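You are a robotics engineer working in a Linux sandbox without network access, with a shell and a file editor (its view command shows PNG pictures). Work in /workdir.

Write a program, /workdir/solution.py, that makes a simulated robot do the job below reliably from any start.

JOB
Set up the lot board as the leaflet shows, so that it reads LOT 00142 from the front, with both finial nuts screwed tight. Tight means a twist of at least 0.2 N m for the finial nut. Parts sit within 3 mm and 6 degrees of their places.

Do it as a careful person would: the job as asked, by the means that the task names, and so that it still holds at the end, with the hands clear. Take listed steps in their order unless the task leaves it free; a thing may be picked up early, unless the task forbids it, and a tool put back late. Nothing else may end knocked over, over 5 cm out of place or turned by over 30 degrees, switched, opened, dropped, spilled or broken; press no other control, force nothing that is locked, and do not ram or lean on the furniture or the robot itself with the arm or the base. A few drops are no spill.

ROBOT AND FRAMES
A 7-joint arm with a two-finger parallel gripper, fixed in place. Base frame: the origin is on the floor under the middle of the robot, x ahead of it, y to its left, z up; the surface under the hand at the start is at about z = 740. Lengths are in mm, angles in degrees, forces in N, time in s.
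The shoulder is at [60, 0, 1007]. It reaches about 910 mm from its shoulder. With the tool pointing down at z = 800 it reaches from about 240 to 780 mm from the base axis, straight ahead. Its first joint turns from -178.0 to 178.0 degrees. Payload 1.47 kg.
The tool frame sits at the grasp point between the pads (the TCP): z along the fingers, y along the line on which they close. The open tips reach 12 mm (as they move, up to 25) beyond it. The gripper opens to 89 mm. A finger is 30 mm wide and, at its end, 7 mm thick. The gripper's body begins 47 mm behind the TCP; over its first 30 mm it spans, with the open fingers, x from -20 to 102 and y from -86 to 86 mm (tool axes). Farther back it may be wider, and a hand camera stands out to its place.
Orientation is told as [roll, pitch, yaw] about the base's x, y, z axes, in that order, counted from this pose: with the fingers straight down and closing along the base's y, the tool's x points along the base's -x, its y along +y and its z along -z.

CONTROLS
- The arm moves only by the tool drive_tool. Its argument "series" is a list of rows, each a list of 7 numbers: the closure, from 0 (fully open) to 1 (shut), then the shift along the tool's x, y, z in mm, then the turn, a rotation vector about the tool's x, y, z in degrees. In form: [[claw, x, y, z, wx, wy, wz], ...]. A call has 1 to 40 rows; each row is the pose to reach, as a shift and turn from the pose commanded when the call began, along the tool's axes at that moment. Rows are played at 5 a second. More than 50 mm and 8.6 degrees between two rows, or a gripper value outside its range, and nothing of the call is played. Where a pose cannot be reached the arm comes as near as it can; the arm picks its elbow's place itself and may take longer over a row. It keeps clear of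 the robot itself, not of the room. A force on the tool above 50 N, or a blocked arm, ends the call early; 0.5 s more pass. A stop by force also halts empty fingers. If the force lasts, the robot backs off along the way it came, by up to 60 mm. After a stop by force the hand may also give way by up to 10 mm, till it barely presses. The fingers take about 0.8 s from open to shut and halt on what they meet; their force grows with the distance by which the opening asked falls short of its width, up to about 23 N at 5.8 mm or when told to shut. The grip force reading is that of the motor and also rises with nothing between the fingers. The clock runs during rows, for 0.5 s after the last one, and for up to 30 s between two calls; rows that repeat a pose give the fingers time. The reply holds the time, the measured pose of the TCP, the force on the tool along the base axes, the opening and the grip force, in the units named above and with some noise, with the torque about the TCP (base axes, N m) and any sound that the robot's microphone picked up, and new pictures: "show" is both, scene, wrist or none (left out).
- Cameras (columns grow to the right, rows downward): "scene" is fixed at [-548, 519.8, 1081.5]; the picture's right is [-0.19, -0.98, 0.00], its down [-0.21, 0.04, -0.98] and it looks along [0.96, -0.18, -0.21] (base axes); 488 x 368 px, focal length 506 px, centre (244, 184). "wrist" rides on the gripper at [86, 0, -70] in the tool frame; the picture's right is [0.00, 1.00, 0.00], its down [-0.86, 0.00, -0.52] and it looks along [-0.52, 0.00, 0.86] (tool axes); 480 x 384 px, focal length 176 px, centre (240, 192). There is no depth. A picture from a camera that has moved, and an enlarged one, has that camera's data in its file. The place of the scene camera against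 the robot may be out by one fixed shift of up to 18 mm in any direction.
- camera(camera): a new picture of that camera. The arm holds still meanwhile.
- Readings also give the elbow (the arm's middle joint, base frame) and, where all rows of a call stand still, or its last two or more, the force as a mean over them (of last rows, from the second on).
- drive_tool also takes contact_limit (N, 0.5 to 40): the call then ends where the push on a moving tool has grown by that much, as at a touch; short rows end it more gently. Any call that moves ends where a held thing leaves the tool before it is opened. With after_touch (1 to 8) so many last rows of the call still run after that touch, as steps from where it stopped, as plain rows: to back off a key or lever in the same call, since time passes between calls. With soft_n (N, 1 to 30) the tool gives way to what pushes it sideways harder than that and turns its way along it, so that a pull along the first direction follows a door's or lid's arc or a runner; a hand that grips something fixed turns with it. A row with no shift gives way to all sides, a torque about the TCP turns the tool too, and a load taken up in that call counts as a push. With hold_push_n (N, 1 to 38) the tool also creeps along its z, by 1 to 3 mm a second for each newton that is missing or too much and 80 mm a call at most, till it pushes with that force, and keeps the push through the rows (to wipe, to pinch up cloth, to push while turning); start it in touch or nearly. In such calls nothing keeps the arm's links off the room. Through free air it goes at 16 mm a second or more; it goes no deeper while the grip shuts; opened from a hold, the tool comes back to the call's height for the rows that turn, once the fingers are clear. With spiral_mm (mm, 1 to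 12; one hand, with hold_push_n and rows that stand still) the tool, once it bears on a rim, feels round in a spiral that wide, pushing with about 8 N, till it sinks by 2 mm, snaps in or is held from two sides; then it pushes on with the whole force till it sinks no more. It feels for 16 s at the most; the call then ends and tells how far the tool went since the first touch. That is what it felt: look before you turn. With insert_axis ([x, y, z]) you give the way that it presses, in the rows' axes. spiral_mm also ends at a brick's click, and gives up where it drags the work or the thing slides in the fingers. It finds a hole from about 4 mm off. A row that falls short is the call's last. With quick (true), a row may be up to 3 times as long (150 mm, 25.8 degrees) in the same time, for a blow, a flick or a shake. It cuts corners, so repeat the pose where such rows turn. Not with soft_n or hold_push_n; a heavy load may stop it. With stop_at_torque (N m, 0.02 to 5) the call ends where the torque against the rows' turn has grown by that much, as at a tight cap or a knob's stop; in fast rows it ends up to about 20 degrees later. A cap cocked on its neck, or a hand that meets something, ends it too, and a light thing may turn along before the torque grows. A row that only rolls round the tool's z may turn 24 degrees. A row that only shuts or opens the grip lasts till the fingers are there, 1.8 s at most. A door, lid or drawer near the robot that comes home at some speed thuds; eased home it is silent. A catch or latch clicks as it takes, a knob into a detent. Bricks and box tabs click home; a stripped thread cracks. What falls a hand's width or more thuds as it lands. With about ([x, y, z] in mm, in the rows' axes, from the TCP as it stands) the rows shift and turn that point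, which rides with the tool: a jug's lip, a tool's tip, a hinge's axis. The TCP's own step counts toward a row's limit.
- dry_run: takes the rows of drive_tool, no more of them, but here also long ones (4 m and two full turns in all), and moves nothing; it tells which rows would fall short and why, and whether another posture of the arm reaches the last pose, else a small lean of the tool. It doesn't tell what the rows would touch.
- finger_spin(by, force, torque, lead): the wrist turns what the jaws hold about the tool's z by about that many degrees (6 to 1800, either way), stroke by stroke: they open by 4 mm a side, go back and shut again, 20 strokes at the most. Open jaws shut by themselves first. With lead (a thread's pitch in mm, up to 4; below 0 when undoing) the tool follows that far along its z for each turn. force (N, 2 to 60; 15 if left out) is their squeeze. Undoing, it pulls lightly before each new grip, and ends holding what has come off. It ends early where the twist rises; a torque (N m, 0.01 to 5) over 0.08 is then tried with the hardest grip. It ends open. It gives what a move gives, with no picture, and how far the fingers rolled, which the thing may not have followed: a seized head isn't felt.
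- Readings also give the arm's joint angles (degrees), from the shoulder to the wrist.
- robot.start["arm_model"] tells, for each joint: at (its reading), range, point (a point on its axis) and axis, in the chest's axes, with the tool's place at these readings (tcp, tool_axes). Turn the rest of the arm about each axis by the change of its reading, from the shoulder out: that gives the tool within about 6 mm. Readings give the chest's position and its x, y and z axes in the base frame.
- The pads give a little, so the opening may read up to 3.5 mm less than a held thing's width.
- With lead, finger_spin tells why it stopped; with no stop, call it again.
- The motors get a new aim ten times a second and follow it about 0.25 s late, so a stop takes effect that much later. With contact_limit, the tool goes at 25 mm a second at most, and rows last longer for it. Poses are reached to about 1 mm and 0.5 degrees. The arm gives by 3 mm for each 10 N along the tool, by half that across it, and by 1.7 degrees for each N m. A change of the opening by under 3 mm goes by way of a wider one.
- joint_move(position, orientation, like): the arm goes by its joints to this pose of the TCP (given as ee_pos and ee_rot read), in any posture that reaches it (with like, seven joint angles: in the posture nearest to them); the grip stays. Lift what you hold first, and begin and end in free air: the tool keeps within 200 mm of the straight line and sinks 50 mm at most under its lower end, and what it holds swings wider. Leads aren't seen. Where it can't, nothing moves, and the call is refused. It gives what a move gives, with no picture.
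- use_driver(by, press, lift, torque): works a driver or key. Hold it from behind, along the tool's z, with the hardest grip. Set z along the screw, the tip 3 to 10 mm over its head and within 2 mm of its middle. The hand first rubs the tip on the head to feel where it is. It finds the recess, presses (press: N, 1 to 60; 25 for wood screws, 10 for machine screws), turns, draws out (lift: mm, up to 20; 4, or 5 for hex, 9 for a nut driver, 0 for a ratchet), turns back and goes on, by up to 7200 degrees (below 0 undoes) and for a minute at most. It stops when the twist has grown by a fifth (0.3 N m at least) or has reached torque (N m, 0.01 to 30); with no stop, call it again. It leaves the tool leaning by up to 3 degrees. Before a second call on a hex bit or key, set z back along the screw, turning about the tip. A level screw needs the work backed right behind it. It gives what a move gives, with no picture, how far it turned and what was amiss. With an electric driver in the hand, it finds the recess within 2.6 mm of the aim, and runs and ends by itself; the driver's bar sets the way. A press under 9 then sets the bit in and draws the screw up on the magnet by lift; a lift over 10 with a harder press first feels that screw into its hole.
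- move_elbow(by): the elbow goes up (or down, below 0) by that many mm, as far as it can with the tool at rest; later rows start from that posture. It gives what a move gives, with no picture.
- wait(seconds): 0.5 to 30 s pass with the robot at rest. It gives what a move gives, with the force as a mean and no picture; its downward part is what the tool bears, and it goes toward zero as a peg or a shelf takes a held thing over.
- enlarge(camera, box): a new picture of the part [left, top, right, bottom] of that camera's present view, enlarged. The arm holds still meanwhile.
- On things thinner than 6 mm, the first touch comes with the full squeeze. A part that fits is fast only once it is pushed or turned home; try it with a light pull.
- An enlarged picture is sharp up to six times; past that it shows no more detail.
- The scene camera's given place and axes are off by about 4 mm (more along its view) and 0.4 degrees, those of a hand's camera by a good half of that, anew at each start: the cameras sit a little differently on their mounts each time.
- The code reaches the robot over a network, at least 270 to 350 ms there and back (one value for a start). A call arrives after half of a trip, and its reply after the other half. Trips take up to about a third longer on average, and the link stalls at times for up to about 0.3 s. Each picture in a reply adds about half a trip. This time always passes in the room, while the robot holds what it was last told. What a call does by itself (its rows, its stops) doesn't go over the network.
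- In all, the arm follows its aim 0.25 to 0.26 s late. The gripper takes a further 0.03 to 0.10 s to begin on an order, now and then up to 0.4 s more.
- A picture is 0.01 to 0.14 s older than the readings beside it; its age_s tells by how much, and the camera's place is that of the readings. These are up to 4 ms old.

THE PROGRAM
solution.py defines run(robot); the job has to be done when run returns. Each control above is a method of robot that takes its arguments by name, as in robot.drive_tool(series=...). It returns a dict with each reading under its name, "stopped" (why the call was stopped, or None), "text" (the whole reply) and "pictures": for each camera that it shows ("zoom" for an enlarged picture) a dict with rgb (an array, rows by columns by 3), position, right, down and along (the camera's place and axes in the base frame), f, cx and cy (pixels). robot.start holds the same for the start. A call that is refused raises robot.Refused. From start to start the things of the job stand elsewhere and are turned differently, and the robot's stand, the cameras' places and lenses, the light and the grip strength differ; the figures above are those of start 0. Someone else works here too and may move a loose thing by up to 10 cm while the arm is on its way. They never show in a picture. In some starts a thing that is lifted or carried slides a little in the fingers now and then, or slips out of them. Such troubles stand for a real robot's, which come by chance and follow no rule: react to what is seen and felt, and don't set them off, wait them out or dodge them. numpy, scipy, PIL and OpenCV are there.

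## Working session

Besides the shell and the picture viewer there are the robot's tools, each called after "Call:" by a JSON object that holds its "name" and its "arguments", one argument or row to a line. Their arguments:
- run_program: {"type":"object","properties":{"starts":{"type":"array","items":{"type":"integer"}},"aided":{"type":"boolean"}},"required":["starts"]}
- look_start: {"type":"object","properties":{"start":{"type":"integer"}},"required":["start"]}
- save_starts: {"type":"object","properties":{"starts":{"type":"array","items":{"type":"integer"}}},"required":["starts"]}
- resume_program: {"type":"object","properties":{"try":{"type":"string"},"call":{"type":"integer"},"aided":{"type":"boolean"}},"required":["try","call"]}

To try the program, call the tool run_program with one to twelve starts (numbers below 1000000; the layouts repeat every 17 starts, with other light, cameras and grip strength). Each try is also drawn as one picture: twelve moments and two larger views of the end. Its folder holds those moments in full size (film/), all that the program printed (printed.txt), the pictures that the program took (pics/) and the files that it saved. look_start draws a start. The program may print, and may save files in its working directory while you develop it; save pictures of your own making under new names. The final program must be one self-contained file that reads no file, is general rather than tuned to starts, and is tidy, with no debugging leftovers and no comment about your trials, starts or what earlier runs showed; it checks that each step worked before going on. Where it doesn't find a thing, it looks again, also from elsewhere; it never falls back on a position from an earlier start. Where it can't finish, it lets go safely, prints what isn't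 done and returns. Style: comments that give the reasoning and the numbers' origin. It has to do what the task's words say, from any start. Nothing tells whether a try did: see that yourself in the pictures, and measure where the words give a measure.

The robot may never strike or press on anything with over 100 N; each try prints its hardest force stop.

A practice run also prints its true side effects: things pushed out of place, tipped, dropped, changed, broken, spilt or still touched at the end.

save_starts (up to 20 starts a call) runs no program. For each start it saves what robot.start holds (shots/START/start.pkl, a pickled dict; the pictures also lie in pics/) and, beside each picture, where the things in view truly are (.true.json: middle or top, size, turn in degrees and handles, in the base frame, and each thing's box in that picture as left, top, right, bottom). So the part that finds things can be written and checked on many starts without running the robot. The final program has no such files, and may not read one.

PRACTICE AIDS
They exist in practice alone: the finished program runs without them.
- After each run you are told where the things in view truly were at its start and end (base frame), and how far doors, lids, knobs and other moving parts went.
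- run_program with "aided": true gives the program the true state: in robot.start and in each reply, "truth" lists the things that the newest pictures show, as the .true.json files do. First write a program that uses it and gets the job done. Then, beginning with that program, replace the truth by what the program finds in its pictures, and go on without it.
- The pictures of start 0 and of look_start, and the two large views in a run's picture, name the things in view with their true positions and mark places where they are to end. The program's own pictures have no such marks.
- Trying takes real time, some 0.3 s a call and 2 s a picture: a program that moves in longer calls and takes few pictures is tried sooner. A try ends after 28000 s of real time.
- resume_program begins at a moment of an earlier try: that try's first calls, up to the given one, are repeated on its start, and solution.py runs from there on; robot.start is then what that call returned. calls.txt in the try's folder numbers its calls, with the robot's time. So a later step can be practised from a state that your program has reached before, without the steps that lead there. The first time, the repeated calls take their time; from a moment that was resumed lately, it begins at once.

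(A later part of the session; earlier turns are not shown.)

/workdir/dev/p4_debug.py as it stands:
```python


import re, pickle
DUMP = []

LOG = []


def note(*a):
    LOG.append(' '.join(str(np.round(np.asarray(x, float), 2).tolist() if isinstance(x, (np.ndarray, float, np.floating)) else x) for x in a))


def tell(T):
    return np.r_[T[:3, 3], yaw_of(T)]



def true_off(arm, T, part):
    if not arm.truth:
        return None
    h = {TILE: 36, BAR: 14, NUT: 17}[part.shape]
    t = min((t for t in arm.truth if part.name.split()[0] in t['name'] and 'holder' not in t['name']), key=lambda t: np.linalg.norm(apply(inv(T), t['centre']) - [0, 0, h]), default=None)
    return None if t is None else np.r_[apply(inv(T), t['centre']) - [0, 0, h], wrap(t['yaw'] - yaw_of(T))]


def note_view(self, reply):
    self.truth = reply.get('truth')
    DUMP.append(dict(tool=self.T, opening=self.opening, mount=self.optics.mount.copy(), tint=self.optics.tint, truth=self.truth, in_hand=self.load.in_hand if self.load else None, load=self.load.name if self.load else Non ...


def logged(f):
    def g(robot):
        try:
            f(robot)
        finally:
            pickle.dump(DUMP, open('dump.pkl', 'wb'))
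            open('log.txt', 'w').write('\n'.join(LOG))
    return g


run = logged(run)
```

View /workdir/runs/048_start151/film.png

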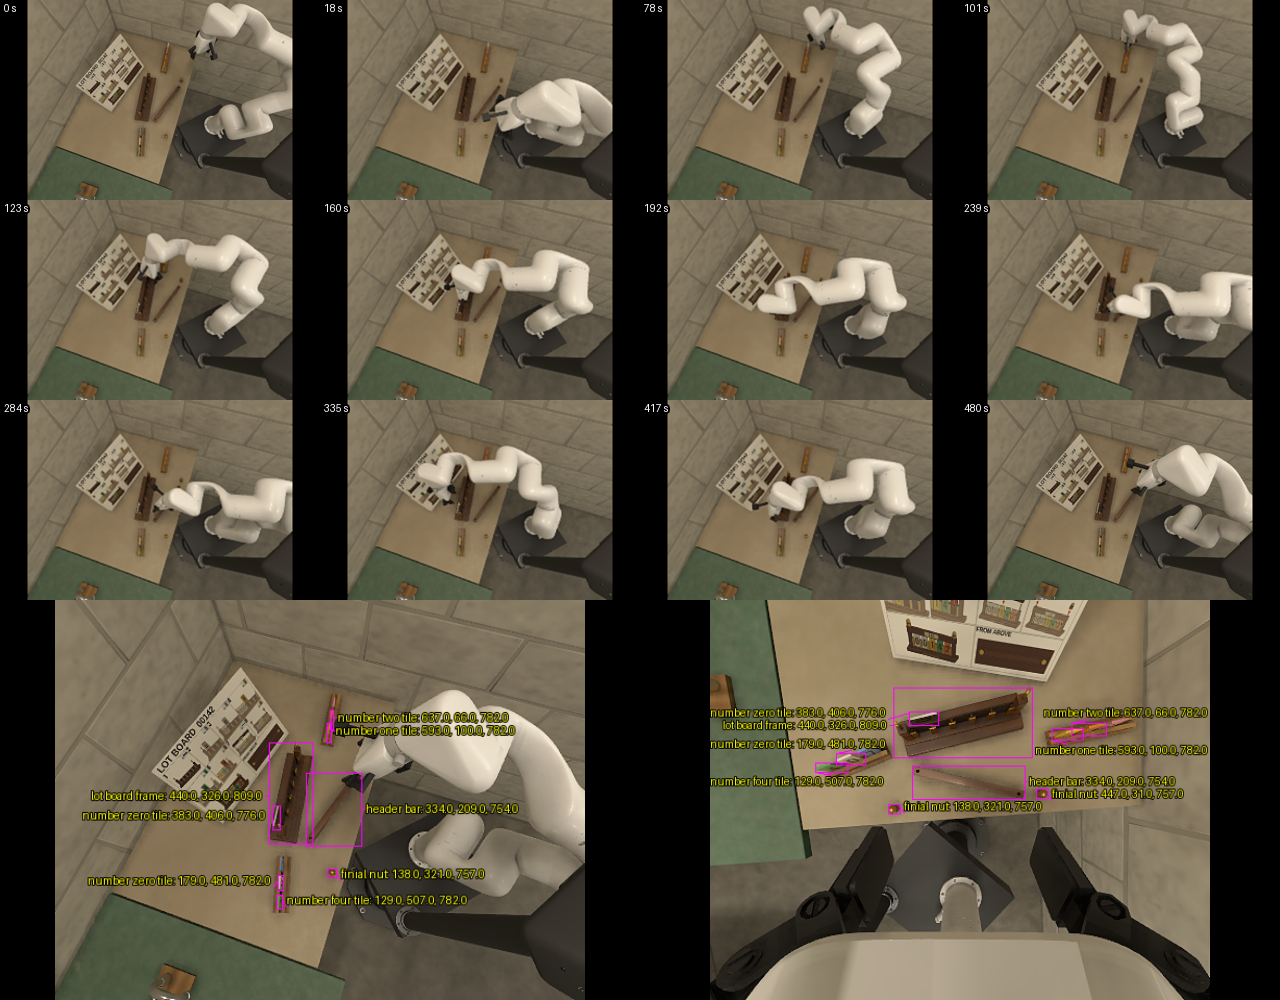

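```bash
cd /workdir && wc -l dev/p*.py && cat dev/final.sh dev/build.sh
```

```text
   765 dev/p1_b039.py
   819 dev/p1_see.py
   220 dev/p2_arm.py
  1026 dev/p3_b039.py
  1145 dev/p3_job.py
   592 dev/p3_old.py
    41 dev/p4_debug.py
  4608 total
cd /workdir/dev; cat p1_see.py p2_arm.py p3_job.py | grep -vE '^\s*note(_view)?\(' > ../solution.py; python3 -m py_compile ../solution.py
cd /workdir/dev; cat p1_see.py p2_arm.py p3_job.py p4_debug.py $1 > ../solution.py; python3 -m py_compile ../solution.py
```

```bash
cd /workdir && cat dev/p1_see.py
```

```text
"""Sets up the lot board: tiles 0 0 1 4 2, the header bar, then both finial nuts.

Everything is found with the wrist camera: colour templates give a rough place, and
fitting a thing's edges gives the exact one. Lengths are in mm, angles in degrees.
A pose is a 4 x 4 matrix. A thing's own frame has its origin in the middle of its
foot, x along it (to the right as one reads it), z up, and its front towards -y.
"""
from contextlib import suppress

import cv2
import numpy as np
from scipy.optimize import differential_evolution, least_squares
from scipy.spatial.transform import Rotation

# ---------------------------------------------------------------- the job's parts
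NUMBER = "00142"
TABLE = 740.0                    # height of the table, as the task gives it

# Sizes measured on the parts.
TILE_W, TILE_T, TILE_H = 40.0, 6.0, 72.0
HOLDER_PITCH, HOLDER_FLOOR, HOLDER_TOP = 56.0, 6.0, 24.0
BASE_TOP, SLOT_PITCH, SLOT_FLOOR, SLOT_MOUTH = 13.0, 50.0, 24.0, 72.0
STUD_X, POST_TOP, STUD_TOP = 142.0, 98.0, 139.0
BAR_L, BAR_T, BAR_H = 312.0, 22.0, 28.0
NUT_D, NUT_H = 26.0, 34.0
SHEET_W, SHEET_H, SHEET_LEAN = 420.0, 297.0, 27.0   # the leaflet: A3, leaning back

# The leaflet gives each digit a colour; 0 is white. These are the range of hue and the least
# strength in the plane of log(red/green) and log(green/blue), seen from the table's colour.
# The ranges allow for over-exposure, which clips the red; the woods are paler than 1 and 2.
TILE_HUES = {"1": (77, 110, 0.58), "2": (33, 75, 0.36), "4": (135, 172, 0.22),
             "7": (-150, -108, 0.3), "9": (-72, -20, 0.22)}

# The middle lines of the digits' strokes on a tile's front, as x and z. Digits sit 1.5 mm
# below the tile's middle, which tells even a 0's top from its foot.
STROKES = {"0": [(-7.5, 22), (-7.5, 47), (-4, 52), (4, 52), (7.5, 47), (7.5, 22), (4, 17), (-4, 17), (-7.5, 22)],
           "1": [(-7, 48), (1, 52), (1, 16)],
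           "2": [(-7, 45), (-5, 51), (4, 52), (7, 44), (-6, 17), (8, 17)],
           "4": [(9, 27), (-8, 27), (3, 52), (4, 16)]}


# ---------------------------------------------------------------- geometry
def pose(xyz=(0, 0, 0), yaw=0.0, pitch=0.0, roll=0.0):
    T = np.eye(4)
    T[:3, :3] = Rotation.from_euler("xyz", [roll, pitch, yaw], degrees=True).as_matrix()
    T[:3, 3] = xyz
    return T


def shift(x=0.0, y=0.0, z=0.0):
    return pose((x, y, z))


def nudge(six):
    """The pose made by three shifts and a rotation vector."""
    T = np.eye(4)
    T[:3, :3] = Rotation.from_rotvec(six[3:], degrees=True).as_matrix()
    T[:3, 3] = six[:3]
    return T


def six_of(T):
    return np.r_[T[:3, 3], Rotation.from_matrix(T[:3, :3]).as_rotvec(degrees=True)]


def inv(T):
    return np.linalg.inv(T)


def apply(T, points):
    return np.asarray(points, float) @ T[:3, :3].T + T[:3, 3]


def wrap(angle):
    return (angle + 180.0) % 360.0 - 180.0


def yaw_of(T):
    """Taken from the y axis, which stays level when a hand or a part leans."""
    return np.degrees(np.arctan2(-T[0, 1], T[1, 1]))


def gap(A, B):
    return np.linalg.norm(A[:3, 3] - B[:3, 3])


def lattice(xs, ys, zs):
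    return np.stack(np.meshgrid(xs, ys, zs, indexing="ij"), -1).reshape(-1, 3).astype(float)


def box(x, y, z):
    """Low and high corner; a single number stands for the range from -n to n."""
    return np.array([(-v, v) if np.isscalar(v) else sorted(v) for v in (x, y, z)], float).T


def corners(low_high):
    return lattice(*low_high.T)


def hidden(points, boxes, eye):
    """Which points have one of the boxes between them and the eye."""
    ray = eye - points
    ray[np.abs(ray) < 1e-6] = 1e-6
    out = np.zeros(len(points), bool)
    for low, high in boxes:
        a, b = (low + 0.05 - points) / ray, (high - 0.05 - points) / ray
        enter, leave = np.minimum(a, b).max(1), np.maximum(a, b).min(1)
        out |= (leave > enter) & (leave > 0) & (enter < 1)
    return out


class Shape:
    """Boxes, upright rods (x, y, radius, z0, z1), level rings and balls (x, y, z, radius).

    covers are boxes that only hide; hull is points that span the shape.
    """

    def __init__(self, boxes=(), rods=(), rings=(), balls=(), covers=(), hull=None, spacing=4.0):
        self.boxes, self.rods, self.rings, self.balls = [*boxes, *covers], rods, rings, balls
        self.hull = np.vstack([corners(b) for b in boxes] if hull is None else hull)
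        self.points, self.tangents = [np.zeros((0, 3))], [np.zeros((0, 3))]
        for low, high in boxes:
            for axis in range(3):
                count = max(2, round((high[axis] - low[axis]) / spacing))
                along = low[axis] + (np.arange(count) + 0.5) / count * (high[axis] - low[axis])
                edge = lattice(*[along if k == axis else (low[k], high[k]) for k in range(3)])
                self.points.append(edge)
                self.tangents.append(np.tile(np.eye(3)[axis], (len(edge), 1)))

    def outline(self, eye):
        """The points on edges that show from the eye, and each edge's direction."""
        points, tangents = list(self.points), list(self.tangents)
        turn = np.radians(np.arange(0, 360, 10))[:, None]
        ex, ey, ez = np.eye(3)
        circles = [(np.array([x, y, z]), r, ex, ey) for x, y, z, r in self.rings]
        for *centre, r in self.balls:
            view = eye - centre
            sine = r / np.linalg.norm(view)
            view = view * sine / r
            u = np.cross(view, ey) / np.linalg.norm(np.cross(view, ey))
            circles.append((centre + view * r * sine, r * np.sqrt(1 - sine ** 2), u, np.cross(view, u)))
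        for centre, r, u, v in circles:
            points.append(centre + r * (np.cos(turn) * u + np.sin(turn) * v))
            tangents.append(np.cos(turn) * v - np.sin(turn) * u)
        for x, y, r, z0, z1 in self.rods:
            side = np.cross(eye - (x, y, 0), ez)
            for sign in (-1, 1):
                points.append(lattice([x], [y], np.linspace(z0, z1, 10))
                              + sign * r * side / max(np.linalg.norm(side), 1e-6))
                tangents.append(np.tile(ez, (10, 1)))
        points, tangents = np.vstack(points), np.vstack(tangents)
        seen = ~hidden(points, self.boxes, eye)
        ray = (eye - points) / np.linalg.norm(eye - points, axis=1, keepdims=True)
        for *centre, r in self.balls:
            ahead = ((centre - points) * ray).sum(1)
            miss = np.linalg.norm(centre - points - ahead[:, None] * ray, axis=1)
            seen &= (ahead < 0) | (miss > r - 0.1)
        for x, y, r, z0, z1 in self.rods:
            probe = points + ray
            seen &= ((np.hypot(probe[:, 0] - x, probe[:, 1] - y) > r - 0.05)
                     | (probe[:, 2] > z1) | (probe[:, 2] < z0 - 2))
        return points[seen], tangents[seen]


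def tile_box(x=0.0, z=0.0):
    return box((x - TILE_W / 2, x + TILE_W / 2), TILE_T / 2, (z, z + TILE_H))


def slot_x(slot):
    return (slot - 2) * SLOT_PITCH


def frame_shape(filled=(), bar=False):
    """The frame with tiles in some slots, and perhaps with the header bar on.

    The sizes are those at which its rounded edges show. Tiles and bar have play, so
    they only hide what is behind them.
    """
    boxes = [box(164.7, 47.7, (0, 13.6)), box(154.8, 18.2, (13.6, 25.7)), box(131, (3.5, 8.5), (25.7, 67))]
    for x in (-STUD_X, STUD_X):
        boxes.append(box((x - 10.7, x + 10.7), 10.4, (25.7, 97)))
    for x in slot_x(np.arange(6) - 0.5):        # the brass strips flare forward at the top
        boxes.append(box((x - 8.1, x + 8.1), (-7, -3.3), (25.7, 65)))
        boxes.append(box((x - 8.1, x + 8.1), (-8.9, -5.2), (69, 70)))
    covers = [tile_box(slot_x(slot), SLOT_FLOOR) for slot in filled]
    if bar:
        covers.append(box(BAR_L / 2 + 1, BAR_T / 2 + 1, (POST_TOP - 1, POST_TOP + BAR_H)))
    return Shape(boxes, covers=covers)


def holder_length(places):
    return places * HOLDER_PITCH + 8


def holder_shape(places, tile_xs=()):
    half = holder_length(places) / 2
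    boxes = [box(half, 25, (0, HOLDER_FLOOR))]
    boxes += [box(half, (side * 3.5, side * 16), (HOLDER_FLOOR, HOLDER_TOP)) for side in (-1, 1)]
    return Shape(boxes + [tile_box(x, HOLDER_FLOOR) for x in tile_xs])


TILE = Shape([tile_box()], spacing=1.5)
BAR = Shape([box(BAR_L / 2, BAR_T / 2, (0, BAR_H))],
            rings=[(x, 0, z, 5) for x in (-STUD_X, STUD_X) for z in (0, BAR_H)])
NUT = Shape(rods=[(0, 0, 12.8, 2, 14)], rings=[(0, 0, 1.4, 12.5), (0, 0, 16.2, 12.5)],
            balls=[(0, 0, 23.3, 11.3)],
            hull=[apply(pose(yaw=yaw), [(12, 0, 0), (12.8, 0, 15.5), (11, 0, 26), (8, 0, 31.3), (3, 0, 34.2)])
                  for yaw in range(0, 360, 30)])


def tip_reach(opening):
    """How far the fingertips lie beyond the TCP: 24.5 mm when near shut, 12 when open."""
    return np.interp(opening, [30, 50, 70, 89], [24.5, 23, 19, 12])


def hand_boxes(opening):
    """Fingers, knuckles and palm in the tool frame, as far as the camera sees them."""
    tip, half = tip_reach(opening), opening / 2
    boxes = [box(40, 75, (-120, -47))]
    for side in (-1, 1):
        boxes.append(box(17, (side * (half - 0.5), side * (half + 11)), (-50, tip + 1.5)))
        boxes.append(box(22, (side * (half + 1), side * (half + 24)), (-50, tip - 28)))
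        boxes.append(box(22, (side * 12, side * (half + 55)), (-60, tip - 52)))
    return boxes


# ---------------------------------------------------------------- pictures
def ramp(value, zero, one):
    return np.clip((value - zero) / (one - zero), 0, 1)


# How much a colour (brightness, red over green, green over blue, each as a logarithm
# and less the table's) looks like a material. Each ramp lies between the values
# measured on that material and on the one most like it.
MATERIALS = {
    "table": lambda l, a, b: ramp(np.hypot(a, b), 0.09, 0.05),
    "dark wood": lambda l, a, b: (ramp(a, 0.05, 0.11) * ramp(b, 0.2, 0.13) * ramp(b, -0.2, -0.13)),
    "light wood": lambda l, a, b: (ramp(a, 0.07, 0.12) * ramp(b, 0.11, 0.18) * ramp(b, 0.45, 0.35)),
    "any wood": lambda l, a, b: ramp(a, 0.05, 0.11) * ramp(b, -0.2, -0.13) * ramp(b, 0.45, 0.35),
    "brass": lambda l, a, b: ramp(b, 0.28, 0.42) * ramp(a, -0.1, 0.0) * ramp(a, 0.38, 0.28),
    "paper": lambda l, a, b: (ramp(b, -0.02, -0.06) * ramp(l, -0.45, -0.25)
                              * ramp(np.hypot(a, b), 0.3, 0.22) * ramp(a, 0.06, 0.02)),
}


def tile_colour(digit):
    if digit == "0":
        return MATERIALS["paper"]
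    low, high, least = TILE_HUES[digit]

    def likeness(l, a, b):
        hue = np.degrees(np.arctan2(b, a))
        return ramp(np.minimum(hue - low, high - hue), -2, 2) * ramp(np.hypot(a, b) - least, -0.04, 0.04)
    return likeness


MATERIALS.update({digit: tile_colour(digit) for digit in ["0", *TILE_HUES]})


class Optics:
    """What is learnt about this camera: its error on the mount and the table's tint in it."""

    def __init__(self):
        self.mount = np.zeros(6)
        self.tint = None


class View:
    """One wrist picture, with the hand's pose and opening at that time."""

    def __init__(self, picture, tool, opening, optics):
        self.tool, self.optics = tool, optics
        self.f, self.centre = picture["f"], np.array([picture["cx"], picture["cy"]])
        self.given = np.eye(4)
        self.given[:3] = np.column_stack([picture[k] for k in ("right", "down", "along", "position")])
        logs = np.log(cv2.GaussianBlur(picture["rgb"].astype(np.float32), (0, 0), 0.7) + 8)
        self.colour = np.dstack([logs.mean(2), logs[..., 0] - logs[..., 1], logs[..., 1] - logs[..., 2]])
        self.size = np.array(self.colour.shape[1::-1])
        self.screens = [(tool, hand_boxes(opening))]        # poses and boxes that block the view

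    def camera(self, mount=None):
        return self.given @ nudge(self.optics.mount if mount is None else mount)

    def eye(self):
        return self.camera()[:3, 3]

    def project(self, points, mount=None):
        """Pixels and depths."""
        local = apply(inv(self.camera(mount)), points)
        return self.centre + self.f * local[:, :2] / np.maximum(local[:, 2:], 1.0), local[:, 2]

    def shows(self, points, margin=2):
        """Which points lie in the picture and not behind the hand."""
        pixels, depth = self.project(points)
        seen = (depth > 20) & (pixels > margin).all(1) & (pixels < self.size - margin).all(1)
        for T, boxes in self.screens:
            seen[seen] = ~hidden(apply(inv(T), points[seen]), boxes, apply(inv(T), self.eye()))
        return seen

    def sample(self, pixels):
        """Colours at a 2-D array of pixel positions (a pixel's middle is at .5)."""
        pixels = (pixels - 0.5).astype(np.float32)
        return cv2.remap(self.colour, pixels[..., 0], pixels[..., 1], cv2.INTER_LINEAR,
                         borderMode=cv2.BORDER_REPLICATE)

    def colours(self, points):
        """Colours at these points less the table's, whose brightness varies by picture."""
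        thin = self.colour[::4, ::4].reshape(-1, 3)
        table = np.linalg.norm(thin[:, 1:] - self.optics.tint[1:], axis=1) < 0.04
        level = np.median(thin[table, 0]) if table.mean() > 0.03 else self.optics.tint[0]
        pixels = self.project(points)[0]
        padded = np.resize(pixels, (len(pixels) // 1000 + 1, 1000, 2))   # remap wants a sheet
        return self.sample(padded).reshape(-1, 3)[:len(pixels)] - [level, *self.optics.tint[1:]]


def table_tint(colours):
    """The commonest tan among these colours; floor, walls and paper are all greyer."""
    tan = colours[(colours[:, 2] > 0.08) & (colours[:, 2] < 0.45) & (colours[:, 0] > 4.2)]
    if len(tan) < 20:
        return np.median(colours, 0)
    tint = np.percentile(tan, [50, 70], axis=0)[[0, 0, 1], [0, 1, 2]]
    for _ in range(6):
        distance = np.linalg.norm(tan[:, 1:] - tint[1:], axis=1)
        tint = np.median(tan[distance <= max(0.035, distance.min())], 0)
    return tint


def likeness(views, points, *materials):
    """For each material how much each point looks like it, over the views; NaN if unseen."""
    total, count = np.zeros((len(materials), len(points))), np.zeros(len(points))
    for view in views:
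        seen = view.shows(points)
        if seen.any():
            colours = view.colours(points[seen]).T
            total[:, seen] += [MATERIALS[name](*colours) for name in materials]
            count += seen
    return total / np.where(count > 0, count, np.nan)


def share(views, points, material):
    """The share of the points seen that look like the material; 0 if few are seen."""
    values = likeness(views, points, material)[0]
    return np.nanmean(values) if np.isfinite(values).mean() > 0.25 else 0.0


# ---------------------------------------------------------------- exact places: edges
def find_edges(view, shape, T, reach):
    """For each outline point in view, the nearest clear edge within reach (mm) across it."""
    points, tangents = shape.outline(apply(inv(T), view.eye()))
    world = apply(T, points)
< truncated lines 351-541 >
...t_brass(views, T):
    tops = lattice(np.add.outer(slot_x(np.arange(6) - 0.5), [-4, 0, 4]).ravel(), [-7], [SLOT_MOUTH])
    return share(views, apply(T, tops), "brass")


def find_leaflet(plan):
    """The pose of the sheet's lower edge, where paper meets table over 420 mm."""
    paper, table = plan.maps(0, "paper", "table")
    half = SHEET_W / 2
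    terms = [(paper, lambda x, y: (abs(x) < half) & (abs(y - 9) < 9), 1.0),
             (paper, lambda x, y: (abs(x) < half) & (abs(y + 9) < 9), -1.0),
             (paper, lambda x, y: (abs(abs(x) - half - 20) < 15) & (abs(y - 9) < 9), -0.5),
             (plan.maps(0, "dark wood")[0], lambda x, y: (abs(x) < half) & (abs(y - 80) < 40), 1.0)]
    score, T = plan.match(terms, half + 40, np.arange(0, 360, 3), 1)[0]
    return T if score > 0.45 else None


def find_table_edge(plan):
    """The pose of the table's near edge, the longest straight one, with y pointing onto the table."""
    table = likeness(plan.views, plan.cells, "table")[0].reshape(len(plan.axis), -1)
    slope = np.nan_to_num(np.stack(np.gradient(table), -1)).reshape(-1, 2)
    edge = np.linalg.norm(slope, axis=1) > 0.1

    def straightness(yaw):
        inward = pose(yaw=yaw)[:2, 1]
        votes, at = np.histogram(plan.cells[edge, :2] @ inward, np.arange(0, 450, 2 * CELL),
                                 weights=slope[edge] @ inward)
        return votes.max(), yaw, at[votes.argmax()]

    _, yaw, near = max(straightness(yaw) for yaw in np.arange(0, 360, 0.5))
    return pose(yaw=yaw) @ shift(0, near, TABLE)


def find_walls(plan, edge, things):
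    """Poses of the walls at the table's ends, with y pointing into the wall.

    An end is the first line across the table, beyond the things on it, at which the colour
    changes; a wall is grey beyond it.
    """
    walls = []
    for side in (-1, 1):
        last = max(side * apply(inv(edge), things)[:, 0])
        strip = apply(edge, lattice(side * (last + np.arange(0, 400, 2)), np.arange(20, 400, 5), [0]))
        colours = np.full((len(strip), 3), np.nan)
        for view in sorted(plan.views, key=lambda view: view.shows(strip).sum()):
            colours[view.shows(strip)] = view.colours(strip)[view.shows(strip)]
        colours = colours.reshape(200, -1, 3)
        steps = colours[4:] - colours[:-4]
        rows = np.flatnonzero(np.isfinite(steps[..., 0]).sum(1) > 12)
        change = np.linalg.norm(np.nanmedian(steps[rows], 1), axis=1)
        for row in rows[change > 0.1][:1]:      # bare table gives 0.04 at most, an end 0.18 or more
            if np.hypot(*np.nanmedian(colours[row + 4:row + 30], (0, 1))[1:]) < 0.16:
                walls.append(edge @ pose((side * (last + 2 * row + 8), 0, 0), -90 * side))
    return walls


def find_bar(plan):
    """The header bar's pose, which end is which not yet known."""
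    wood = plan.maps(BAR_H / 2, "dark wood")[0]
    return best_fit(plan.views, BAR, plan.match_slab(wood, BAR_L, BAR_T), 0.4)


def find_nuts(plan):
    """Brass dots with table around them, which the frame's and the leaflet's brass lacks."""
    brass, table = plan.maps(NUT_H / 2, "brass", "table")
    terms = [(brass, lambda x, y: np.hypot(x, y) < 11, 1.0),
             (table, lambda x, y: abs(np.hypot(x, y) - 27) < 5, 0.6),
             (brass, lambda x, y: abs(np.hypot(x, y) - 27) < 5, -1.0)]
    return [T for score, T in plan.match(terms, 33, [0], 2) if score > 1.15]      # full marks: 1.6


def read_tiles(views, T, places):
    """The tiles that stand in a holder, as (digit, x), told by the colour of their tops."""
    half = holder_length(places) / 2
    xs = np.arange(-half - 10, half + 11)
    digits = ["0", *TILE_HUES]
    tops = apply(T, lattice(xs, [0], [HOLDER_FLOOR + TILE_H - 1.5]))
    values = likeness(views, tops, *digits)
    values[1:] = np.fmax(values[1:], likeness(views, tops - [0, 0, 10], *TILE_HUES))    # faces don't glare
    inside, beside = np.ones(41), np.r_[np.ones(6), np.zeros(41), np.ones(6)]
    seen = np.maximum(np.convolve(np.isfinite(values[0]), inside, "same"), 25)   # part may be hidden
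    scores = np.array([np.convolve(row, inside, "same") / seen - np.convolve(row, beside, "same") / 60
                       for row in np.nan_to_num(values)]) * (np.abs(xs) < half - 20)
    tiles = []
    while scores.max() > 0.45:
        row, k = np.unravel_index(scores.argmax(), scores.shape)
        tiles.append((digits[row], xs[k]))
        scores[:, np.abs(xs - xs[k]) < TILE_W] = 0
    return sorted(tiles, key=lambda tile: tile[1])


def fit_holder(views, T, places, tile_xs=None):
    """A holder's pose, support and tiles. Its many parallel edges call for several starts."""
    if tile_xs is None:
        tile_xs = (np.arange(places) - (places - 1) / 2) * HOLDER_PITCH
    starts = [T @ pose((0, y, 0), yaw) for y in (-7, 0, 7) for yaw in (-2, 2)]
    T, support = max((fit(views, holder_shape(places, tile_xs), start, reaches=(6, 4, 2))
                      for start in starts), key=lambda result: result[1])
    return T, support, read_tiles(views, T, places)


def find_holders(plan, count=2):
    """The holders as (pose, places, tiles); the set has one for three tiles and one for four."""
    holders = []
    for _ in range(count):
        wood = plan.maps(HOLDER_TOP / 2, "light wood", *TILE_HUES)
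        wood = np.minimum(wood[0] + 0.5 * wood[1:].sum(0), 1)       # tiles hide part of the wood
        # The short template also fits inside the long holder, so length earns a bonus.
        score, T, places = max(((*plan.match_slab(wood, holder_length(places), 44, 1)[0], places)
                                for places in (3, 4)), key=lambda c: c[0] + 0.04 * c[2])
        if score > 0.35:
            T, _, tiles = fit_holder(plan.views, T, places)
            plan.take(T, holder_length(places) / 2 + 10, 35)
            holders.append((T, places, tiles))
    return holders


def face_brightness(view, T, xs, y, zs):
    """Brightness over the face of a thing that the view sees, and whether that is its front."""
    front = apply(inv(T), view.eye())[1] < 0
    points = apply(T, lattice(xs, [-y if front else y], zs))
    return view.colours(points)[view.shows(points), 0], front


def tile_facing(view, T):
    """The tile's pose, turned if need be so that its digit is on the front; None if unclear."""
    light, front = face_brightness(view, T, np.arange(-15, 16), TILE_T / 2, np.arange(26, 60))
    if len(light) < 500:
        return None
    ink = np.mean(light < np.percentile(light, 80) - 0.5)       # a digit inks a sixth or so
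    note('ink', round(ink, 3), front)
    if 0.02 < ink < 0.05:
        return None
    return T if (ink >= 0.05) == front else T @ ABOUT_TURN


def bar_facing(view, T):
    """The bar's pose, turned so that the pale LOT plate is on its front; None if unclear."""
    zs = np.arange(8, 21)
    middle, front = face_brightness(view, T, np.arange(-32, 33), BAR_T / 2, zs)
    flanks, _ = face_brightness(view, T, np.r_[-75:-50, 50:75], BAR_T / 2, zs)
    if len(middle) < 400 or len(flanks) < 200:
        return None
    paler = np.percentile(middle, 70) - np.percentile(flanks, 70)
    note('paler', round(paler, 3), front)
    if 0.2 < paler < 0.35:
        return None
    return T if (paler >= 0.35) == front else T @ ABOUT_TURN


def letters_upright(view, T):
    """Whether the word on the bar's front is the right way up; None if no word shows there.

    The stem of the L lies 15.1 mm from the middle of the O, the stem of the T only 13.4.
    """
    xs = np.arange(-21, 21, 0.2)
    points = apply(T, lattice(xs, [-BAR_T / 2], np.arange(10, 18)))
    light = np.median(view.colours(points)[:, 0].reshape(len(xs), -1), 1)
    inks = ramp(light - np.median(light), -0.15, -0.45) * (abs(xs - [[-14], [0], [14]]) < 7)
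    note('  letters', inks.sum(1) * 0.2, inks @ xs / (inks.sum(1) + 1e-9))
    if not view.shows(points).all() or inks.sum(1).min() < 4:       # a stem covers 10 samples
        return None
    left, middle, right = inks @ xs / inks.sum(1)
    return middle - left > right - middle if abs(right - left - 28.5) < 1.5 else None


def stroke_ink(view, T, digit):
    """How much darker than the rest of the tile's front the digit's strokes are."""
    line = np.array([(x, -TILE_T / 2, z) for x, z in STROKES[digit]])
    line = apply(T, np.linspace(line[:-1], line[1:], 10).reshape(-1, 3))
    face = apply(T, lattice(np.arange(-15, 16), [-TILE_T / 2], np.arange(14, 58)))
    return np.percentile(view.colours(face)[:, 0], 70) - view.colours(line)[:, 0].mean()


# ---------------------------------------------------------------- parts that lie anyhow
COMPASS = np.array([pose(yaw=yaw)[:2, 0] for yaw in range(0, 360, 20)]).T
# Points 1 mm apart in what the pads can bear on.
CORES = {TILE: lattice(np.arange(-19.5, 20), np.arange(-2.5, 3), np.arange(0.5, TILE_H)),
         NUT: lattice(np.arange(-12.5, 13), np.arange(-1.5, 2), np.arange(1.5, 16))}


def find_patches(view, material, middle, half, step):
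    """The patches of a material as they show against the table, each as points, largest first."""
    ticks = np.arange(-half, half, step)
    cells = lattice(middle[0] + ticks, middle[1] + ticks, [TABLE])
    mask = np.uint8(likeness([view], cells, material)[0] > 0.5).reshape(len(ticks), -1)
    count, labels = cv2.connectedComponents(cv2.morphologyEx(mask, cv2.MORPH_OPEN, np.ones((3, 3))))
    return sorted((cells[labels.ravel() == k] for k in range(1, count)), key=len, reverse=True)


def silhouette_poses(views, shape, material, near):
    """Poses that explain a part's silhouettes, each taken as its extent in 18 directions."""
    patches = [(view.eye(), find_patches(view, material, near, 100, 1)) for view in views]
    extents = [(eye, (found[0][:, :2] @ COMPASS).max(0) + 0.5) for eye, found in patches if found]
    if len(extents) < 2:
        return []
    centre = (shape.hull.min(0) + shape.hull.max(0)) / 2

    def placed(step, start):
        return start @ nudge(step) @ shift(*-centre)

    def misses(step, start):
        points = apply(placed(step, start), shape.hull)
        cast = [eye + (points - eye) * (eye[2] - TABLE) / (eye[2] - points[:, 2:]) for eye, _ in extents]
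        return np.r_[np.ravel([(c[:, :2] @ COMPASS).max(0) - e for c, (_, e) in zip(cast, extents)]),
                     5 * min(0, points[:, 2].min() - TABLE), 0.01 * step]

    starts = [pose(near + [0, 0, 15], yaw, 0, roll) for yaw in range(0, 360, 45) for roll in (15, 60, 90)]
    solved = sorted(((least_squares(misses, np.zeros(6), args=(start,), loss="soft_l1", max_nfev=25), start)
                     for start in starts), key=lambda pair: pair[0].cost)
    return [placed(result.x, start) for result, start in solved[:5]]


def fit_loose(views, shape, material, near):
    """The pose of a part near a point on the table, whichever way up it is; None if it isn't there."""
    fits = [fit(views, shape, T, LOOSE, (3, 2, 1)) for T in silhouette_poses(views, shape, material, near)]
    # One that stands on or beside something may show little but its top.
    plan = Plan(views, near, 120)
    top, length, width = (TILE_H - 1, TILE_W, TILE_T) if shape is TILE else (NUT_H - 11, 20, 20)
    for height in (0, HOLDER_FLOOR, BASE_TOP, SLOT_FLOOR):
        _, T = plan.match_slab(plan.maps(height + top, material)[0], length, width, 1)[0]
        T = fit_near(views, shape, shift(z=height) @ T, ON_TABLE, (4, 2), (-3, 3), (-2, 2))[0]
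        fits.append(fit(views, shape, T, LOOSE, (2, 1)))
    for T, support in sorted(fits, key=lambda result: -result[1]):
        body = apply(T, CORES[shape])
        colour = share(views, body[np.argsort(body[:, 2])[-500:]], material)       # shade tints its sides
        note('  loose', apply(T, shape.hull.mean(0)), T[2, :3], support, colour)
        if support > 0.55 and colour > 0.4:     # other things give a support of 0.3 at most
            return T
    return None


def bar_middle(views, near):
    """The pose of the bar's middle, at any height and slope, as the colours tell it; not its roll."""
    half, along = 402, np.r_[-150:-45:10, 50:155:10]        # the plate is left out, being pale
    maps = [np.subtract(*Plan([view], near, half).maps(0, "any wood", "table")) for view in views]
    inside, beside = lattice(along, [-7, 7], [0]), lattice(along, [-28, 28], [0])
    beyond = lattice([-175, -168, 168, 175], [-7, 0, 7], [0])
    probes = np.vstack([inside, beside, beyond])
    weights = np.repeat([1, -0.3, -0.5], [len(inside), len(beside), len(beyond)])

    def misfit(guesses):
        turns = Rotation.from_euler("yz", guesses[:2:-1].T, degrees=True).as_matrix()
        points, total = probes @ turns.transpose(0, 2, 1) + guesses[:3].T[:, None], 0
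        for view, wood in zip(views, maps):
            eye = view.eye() - near
            cast = eye[:2] + (points[..., :2] - eye[:2]) * eye[2] / (eye[2] - points[..., 2:])
            cells = np.clip(np.rint((cast + half) / CELL).astype(int), 0, len(wood) - 1)
            total -= wood[cells[..., 0], cells[..., 1]] @ weights
        return total + 3 * np.maximum(0, BAR_T / 2 - 3 - points[:, :len(inside), 2].min(1))     # not in the table

    ranges = [(-160, 160), (-160, 160), (8, 130), (-20, 200), (-30, 30)]       # x, y, height, yaw, slope
    best = differential_evolution(misfit, ranges, strategy="rand1bin", maxiter=300, popsize=60, seed=0,
                                  polish=False, updating="deferred", vectorized=True)
    return pose(near + best.x[:3], *best.x[3:])


def fit_loose_bar(views, middle):
    """The bar's pose, up to the half turns that only its plate tells; None if it isn't there."""
    fits = [fit(views, BAR, middle @ pose(start, roll=roll) @ shift(z=-BAR_H / 2), LOOSE, (6, 4, 2, 1))
            for start in lattice([-5, 5], [-8, 0, 8], [0]) for roll in range(0, 180, 30)]
    # An end and the rim of its hole lie 9 mm apart, and either can catch the other's edge.
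    T, support = fit_near(views, BAR, max(fits, key=lambda result: result[1])[0], LOOSE, (3, 2, 1), (-9, 0, 9))
    colour = share(views, apply(T, lattice(np.r_[-150:-50:4, 50:150:4], [0], [BAR_H / 2])), "any wood")
    note('  loose bar', apply(T, (0, 0, 14)), T[2, :3], six_of(inv(middle) @ T @ shift(z=14)), np.sort([f[1] for f in fits])[-4:], colour)
    return T if support > 0.45 and colour > 0.4 else None


def rested(T, shape):
    """The pose set square, and on the table, where it is that within what pictures can tell."""
    axis = np.argmax(np.abs(T[2, :3]))
    up = T[:3, axis] * np.sign(T[2, axis])
    about = shift(*apply(T, shape.hull).mean(0))
    square = about @ nudge(np.r_[0, 0, 0, np.degrees(np.cross(up, (0, 0, 1)))]) @ inv(about) @ T
    limit = 10 if shape is BAR else 5       # the bar's roll shows least
    if up[2] < np.cos(np.radians(limit)) or np.abs(apply(square - T, shape.hull)).max() > 3:
        return T
    height = apply(square, shape.hull)[:, 2].min() - TABLE
    return shift(z=-height) @ square if height < 3 else square
```

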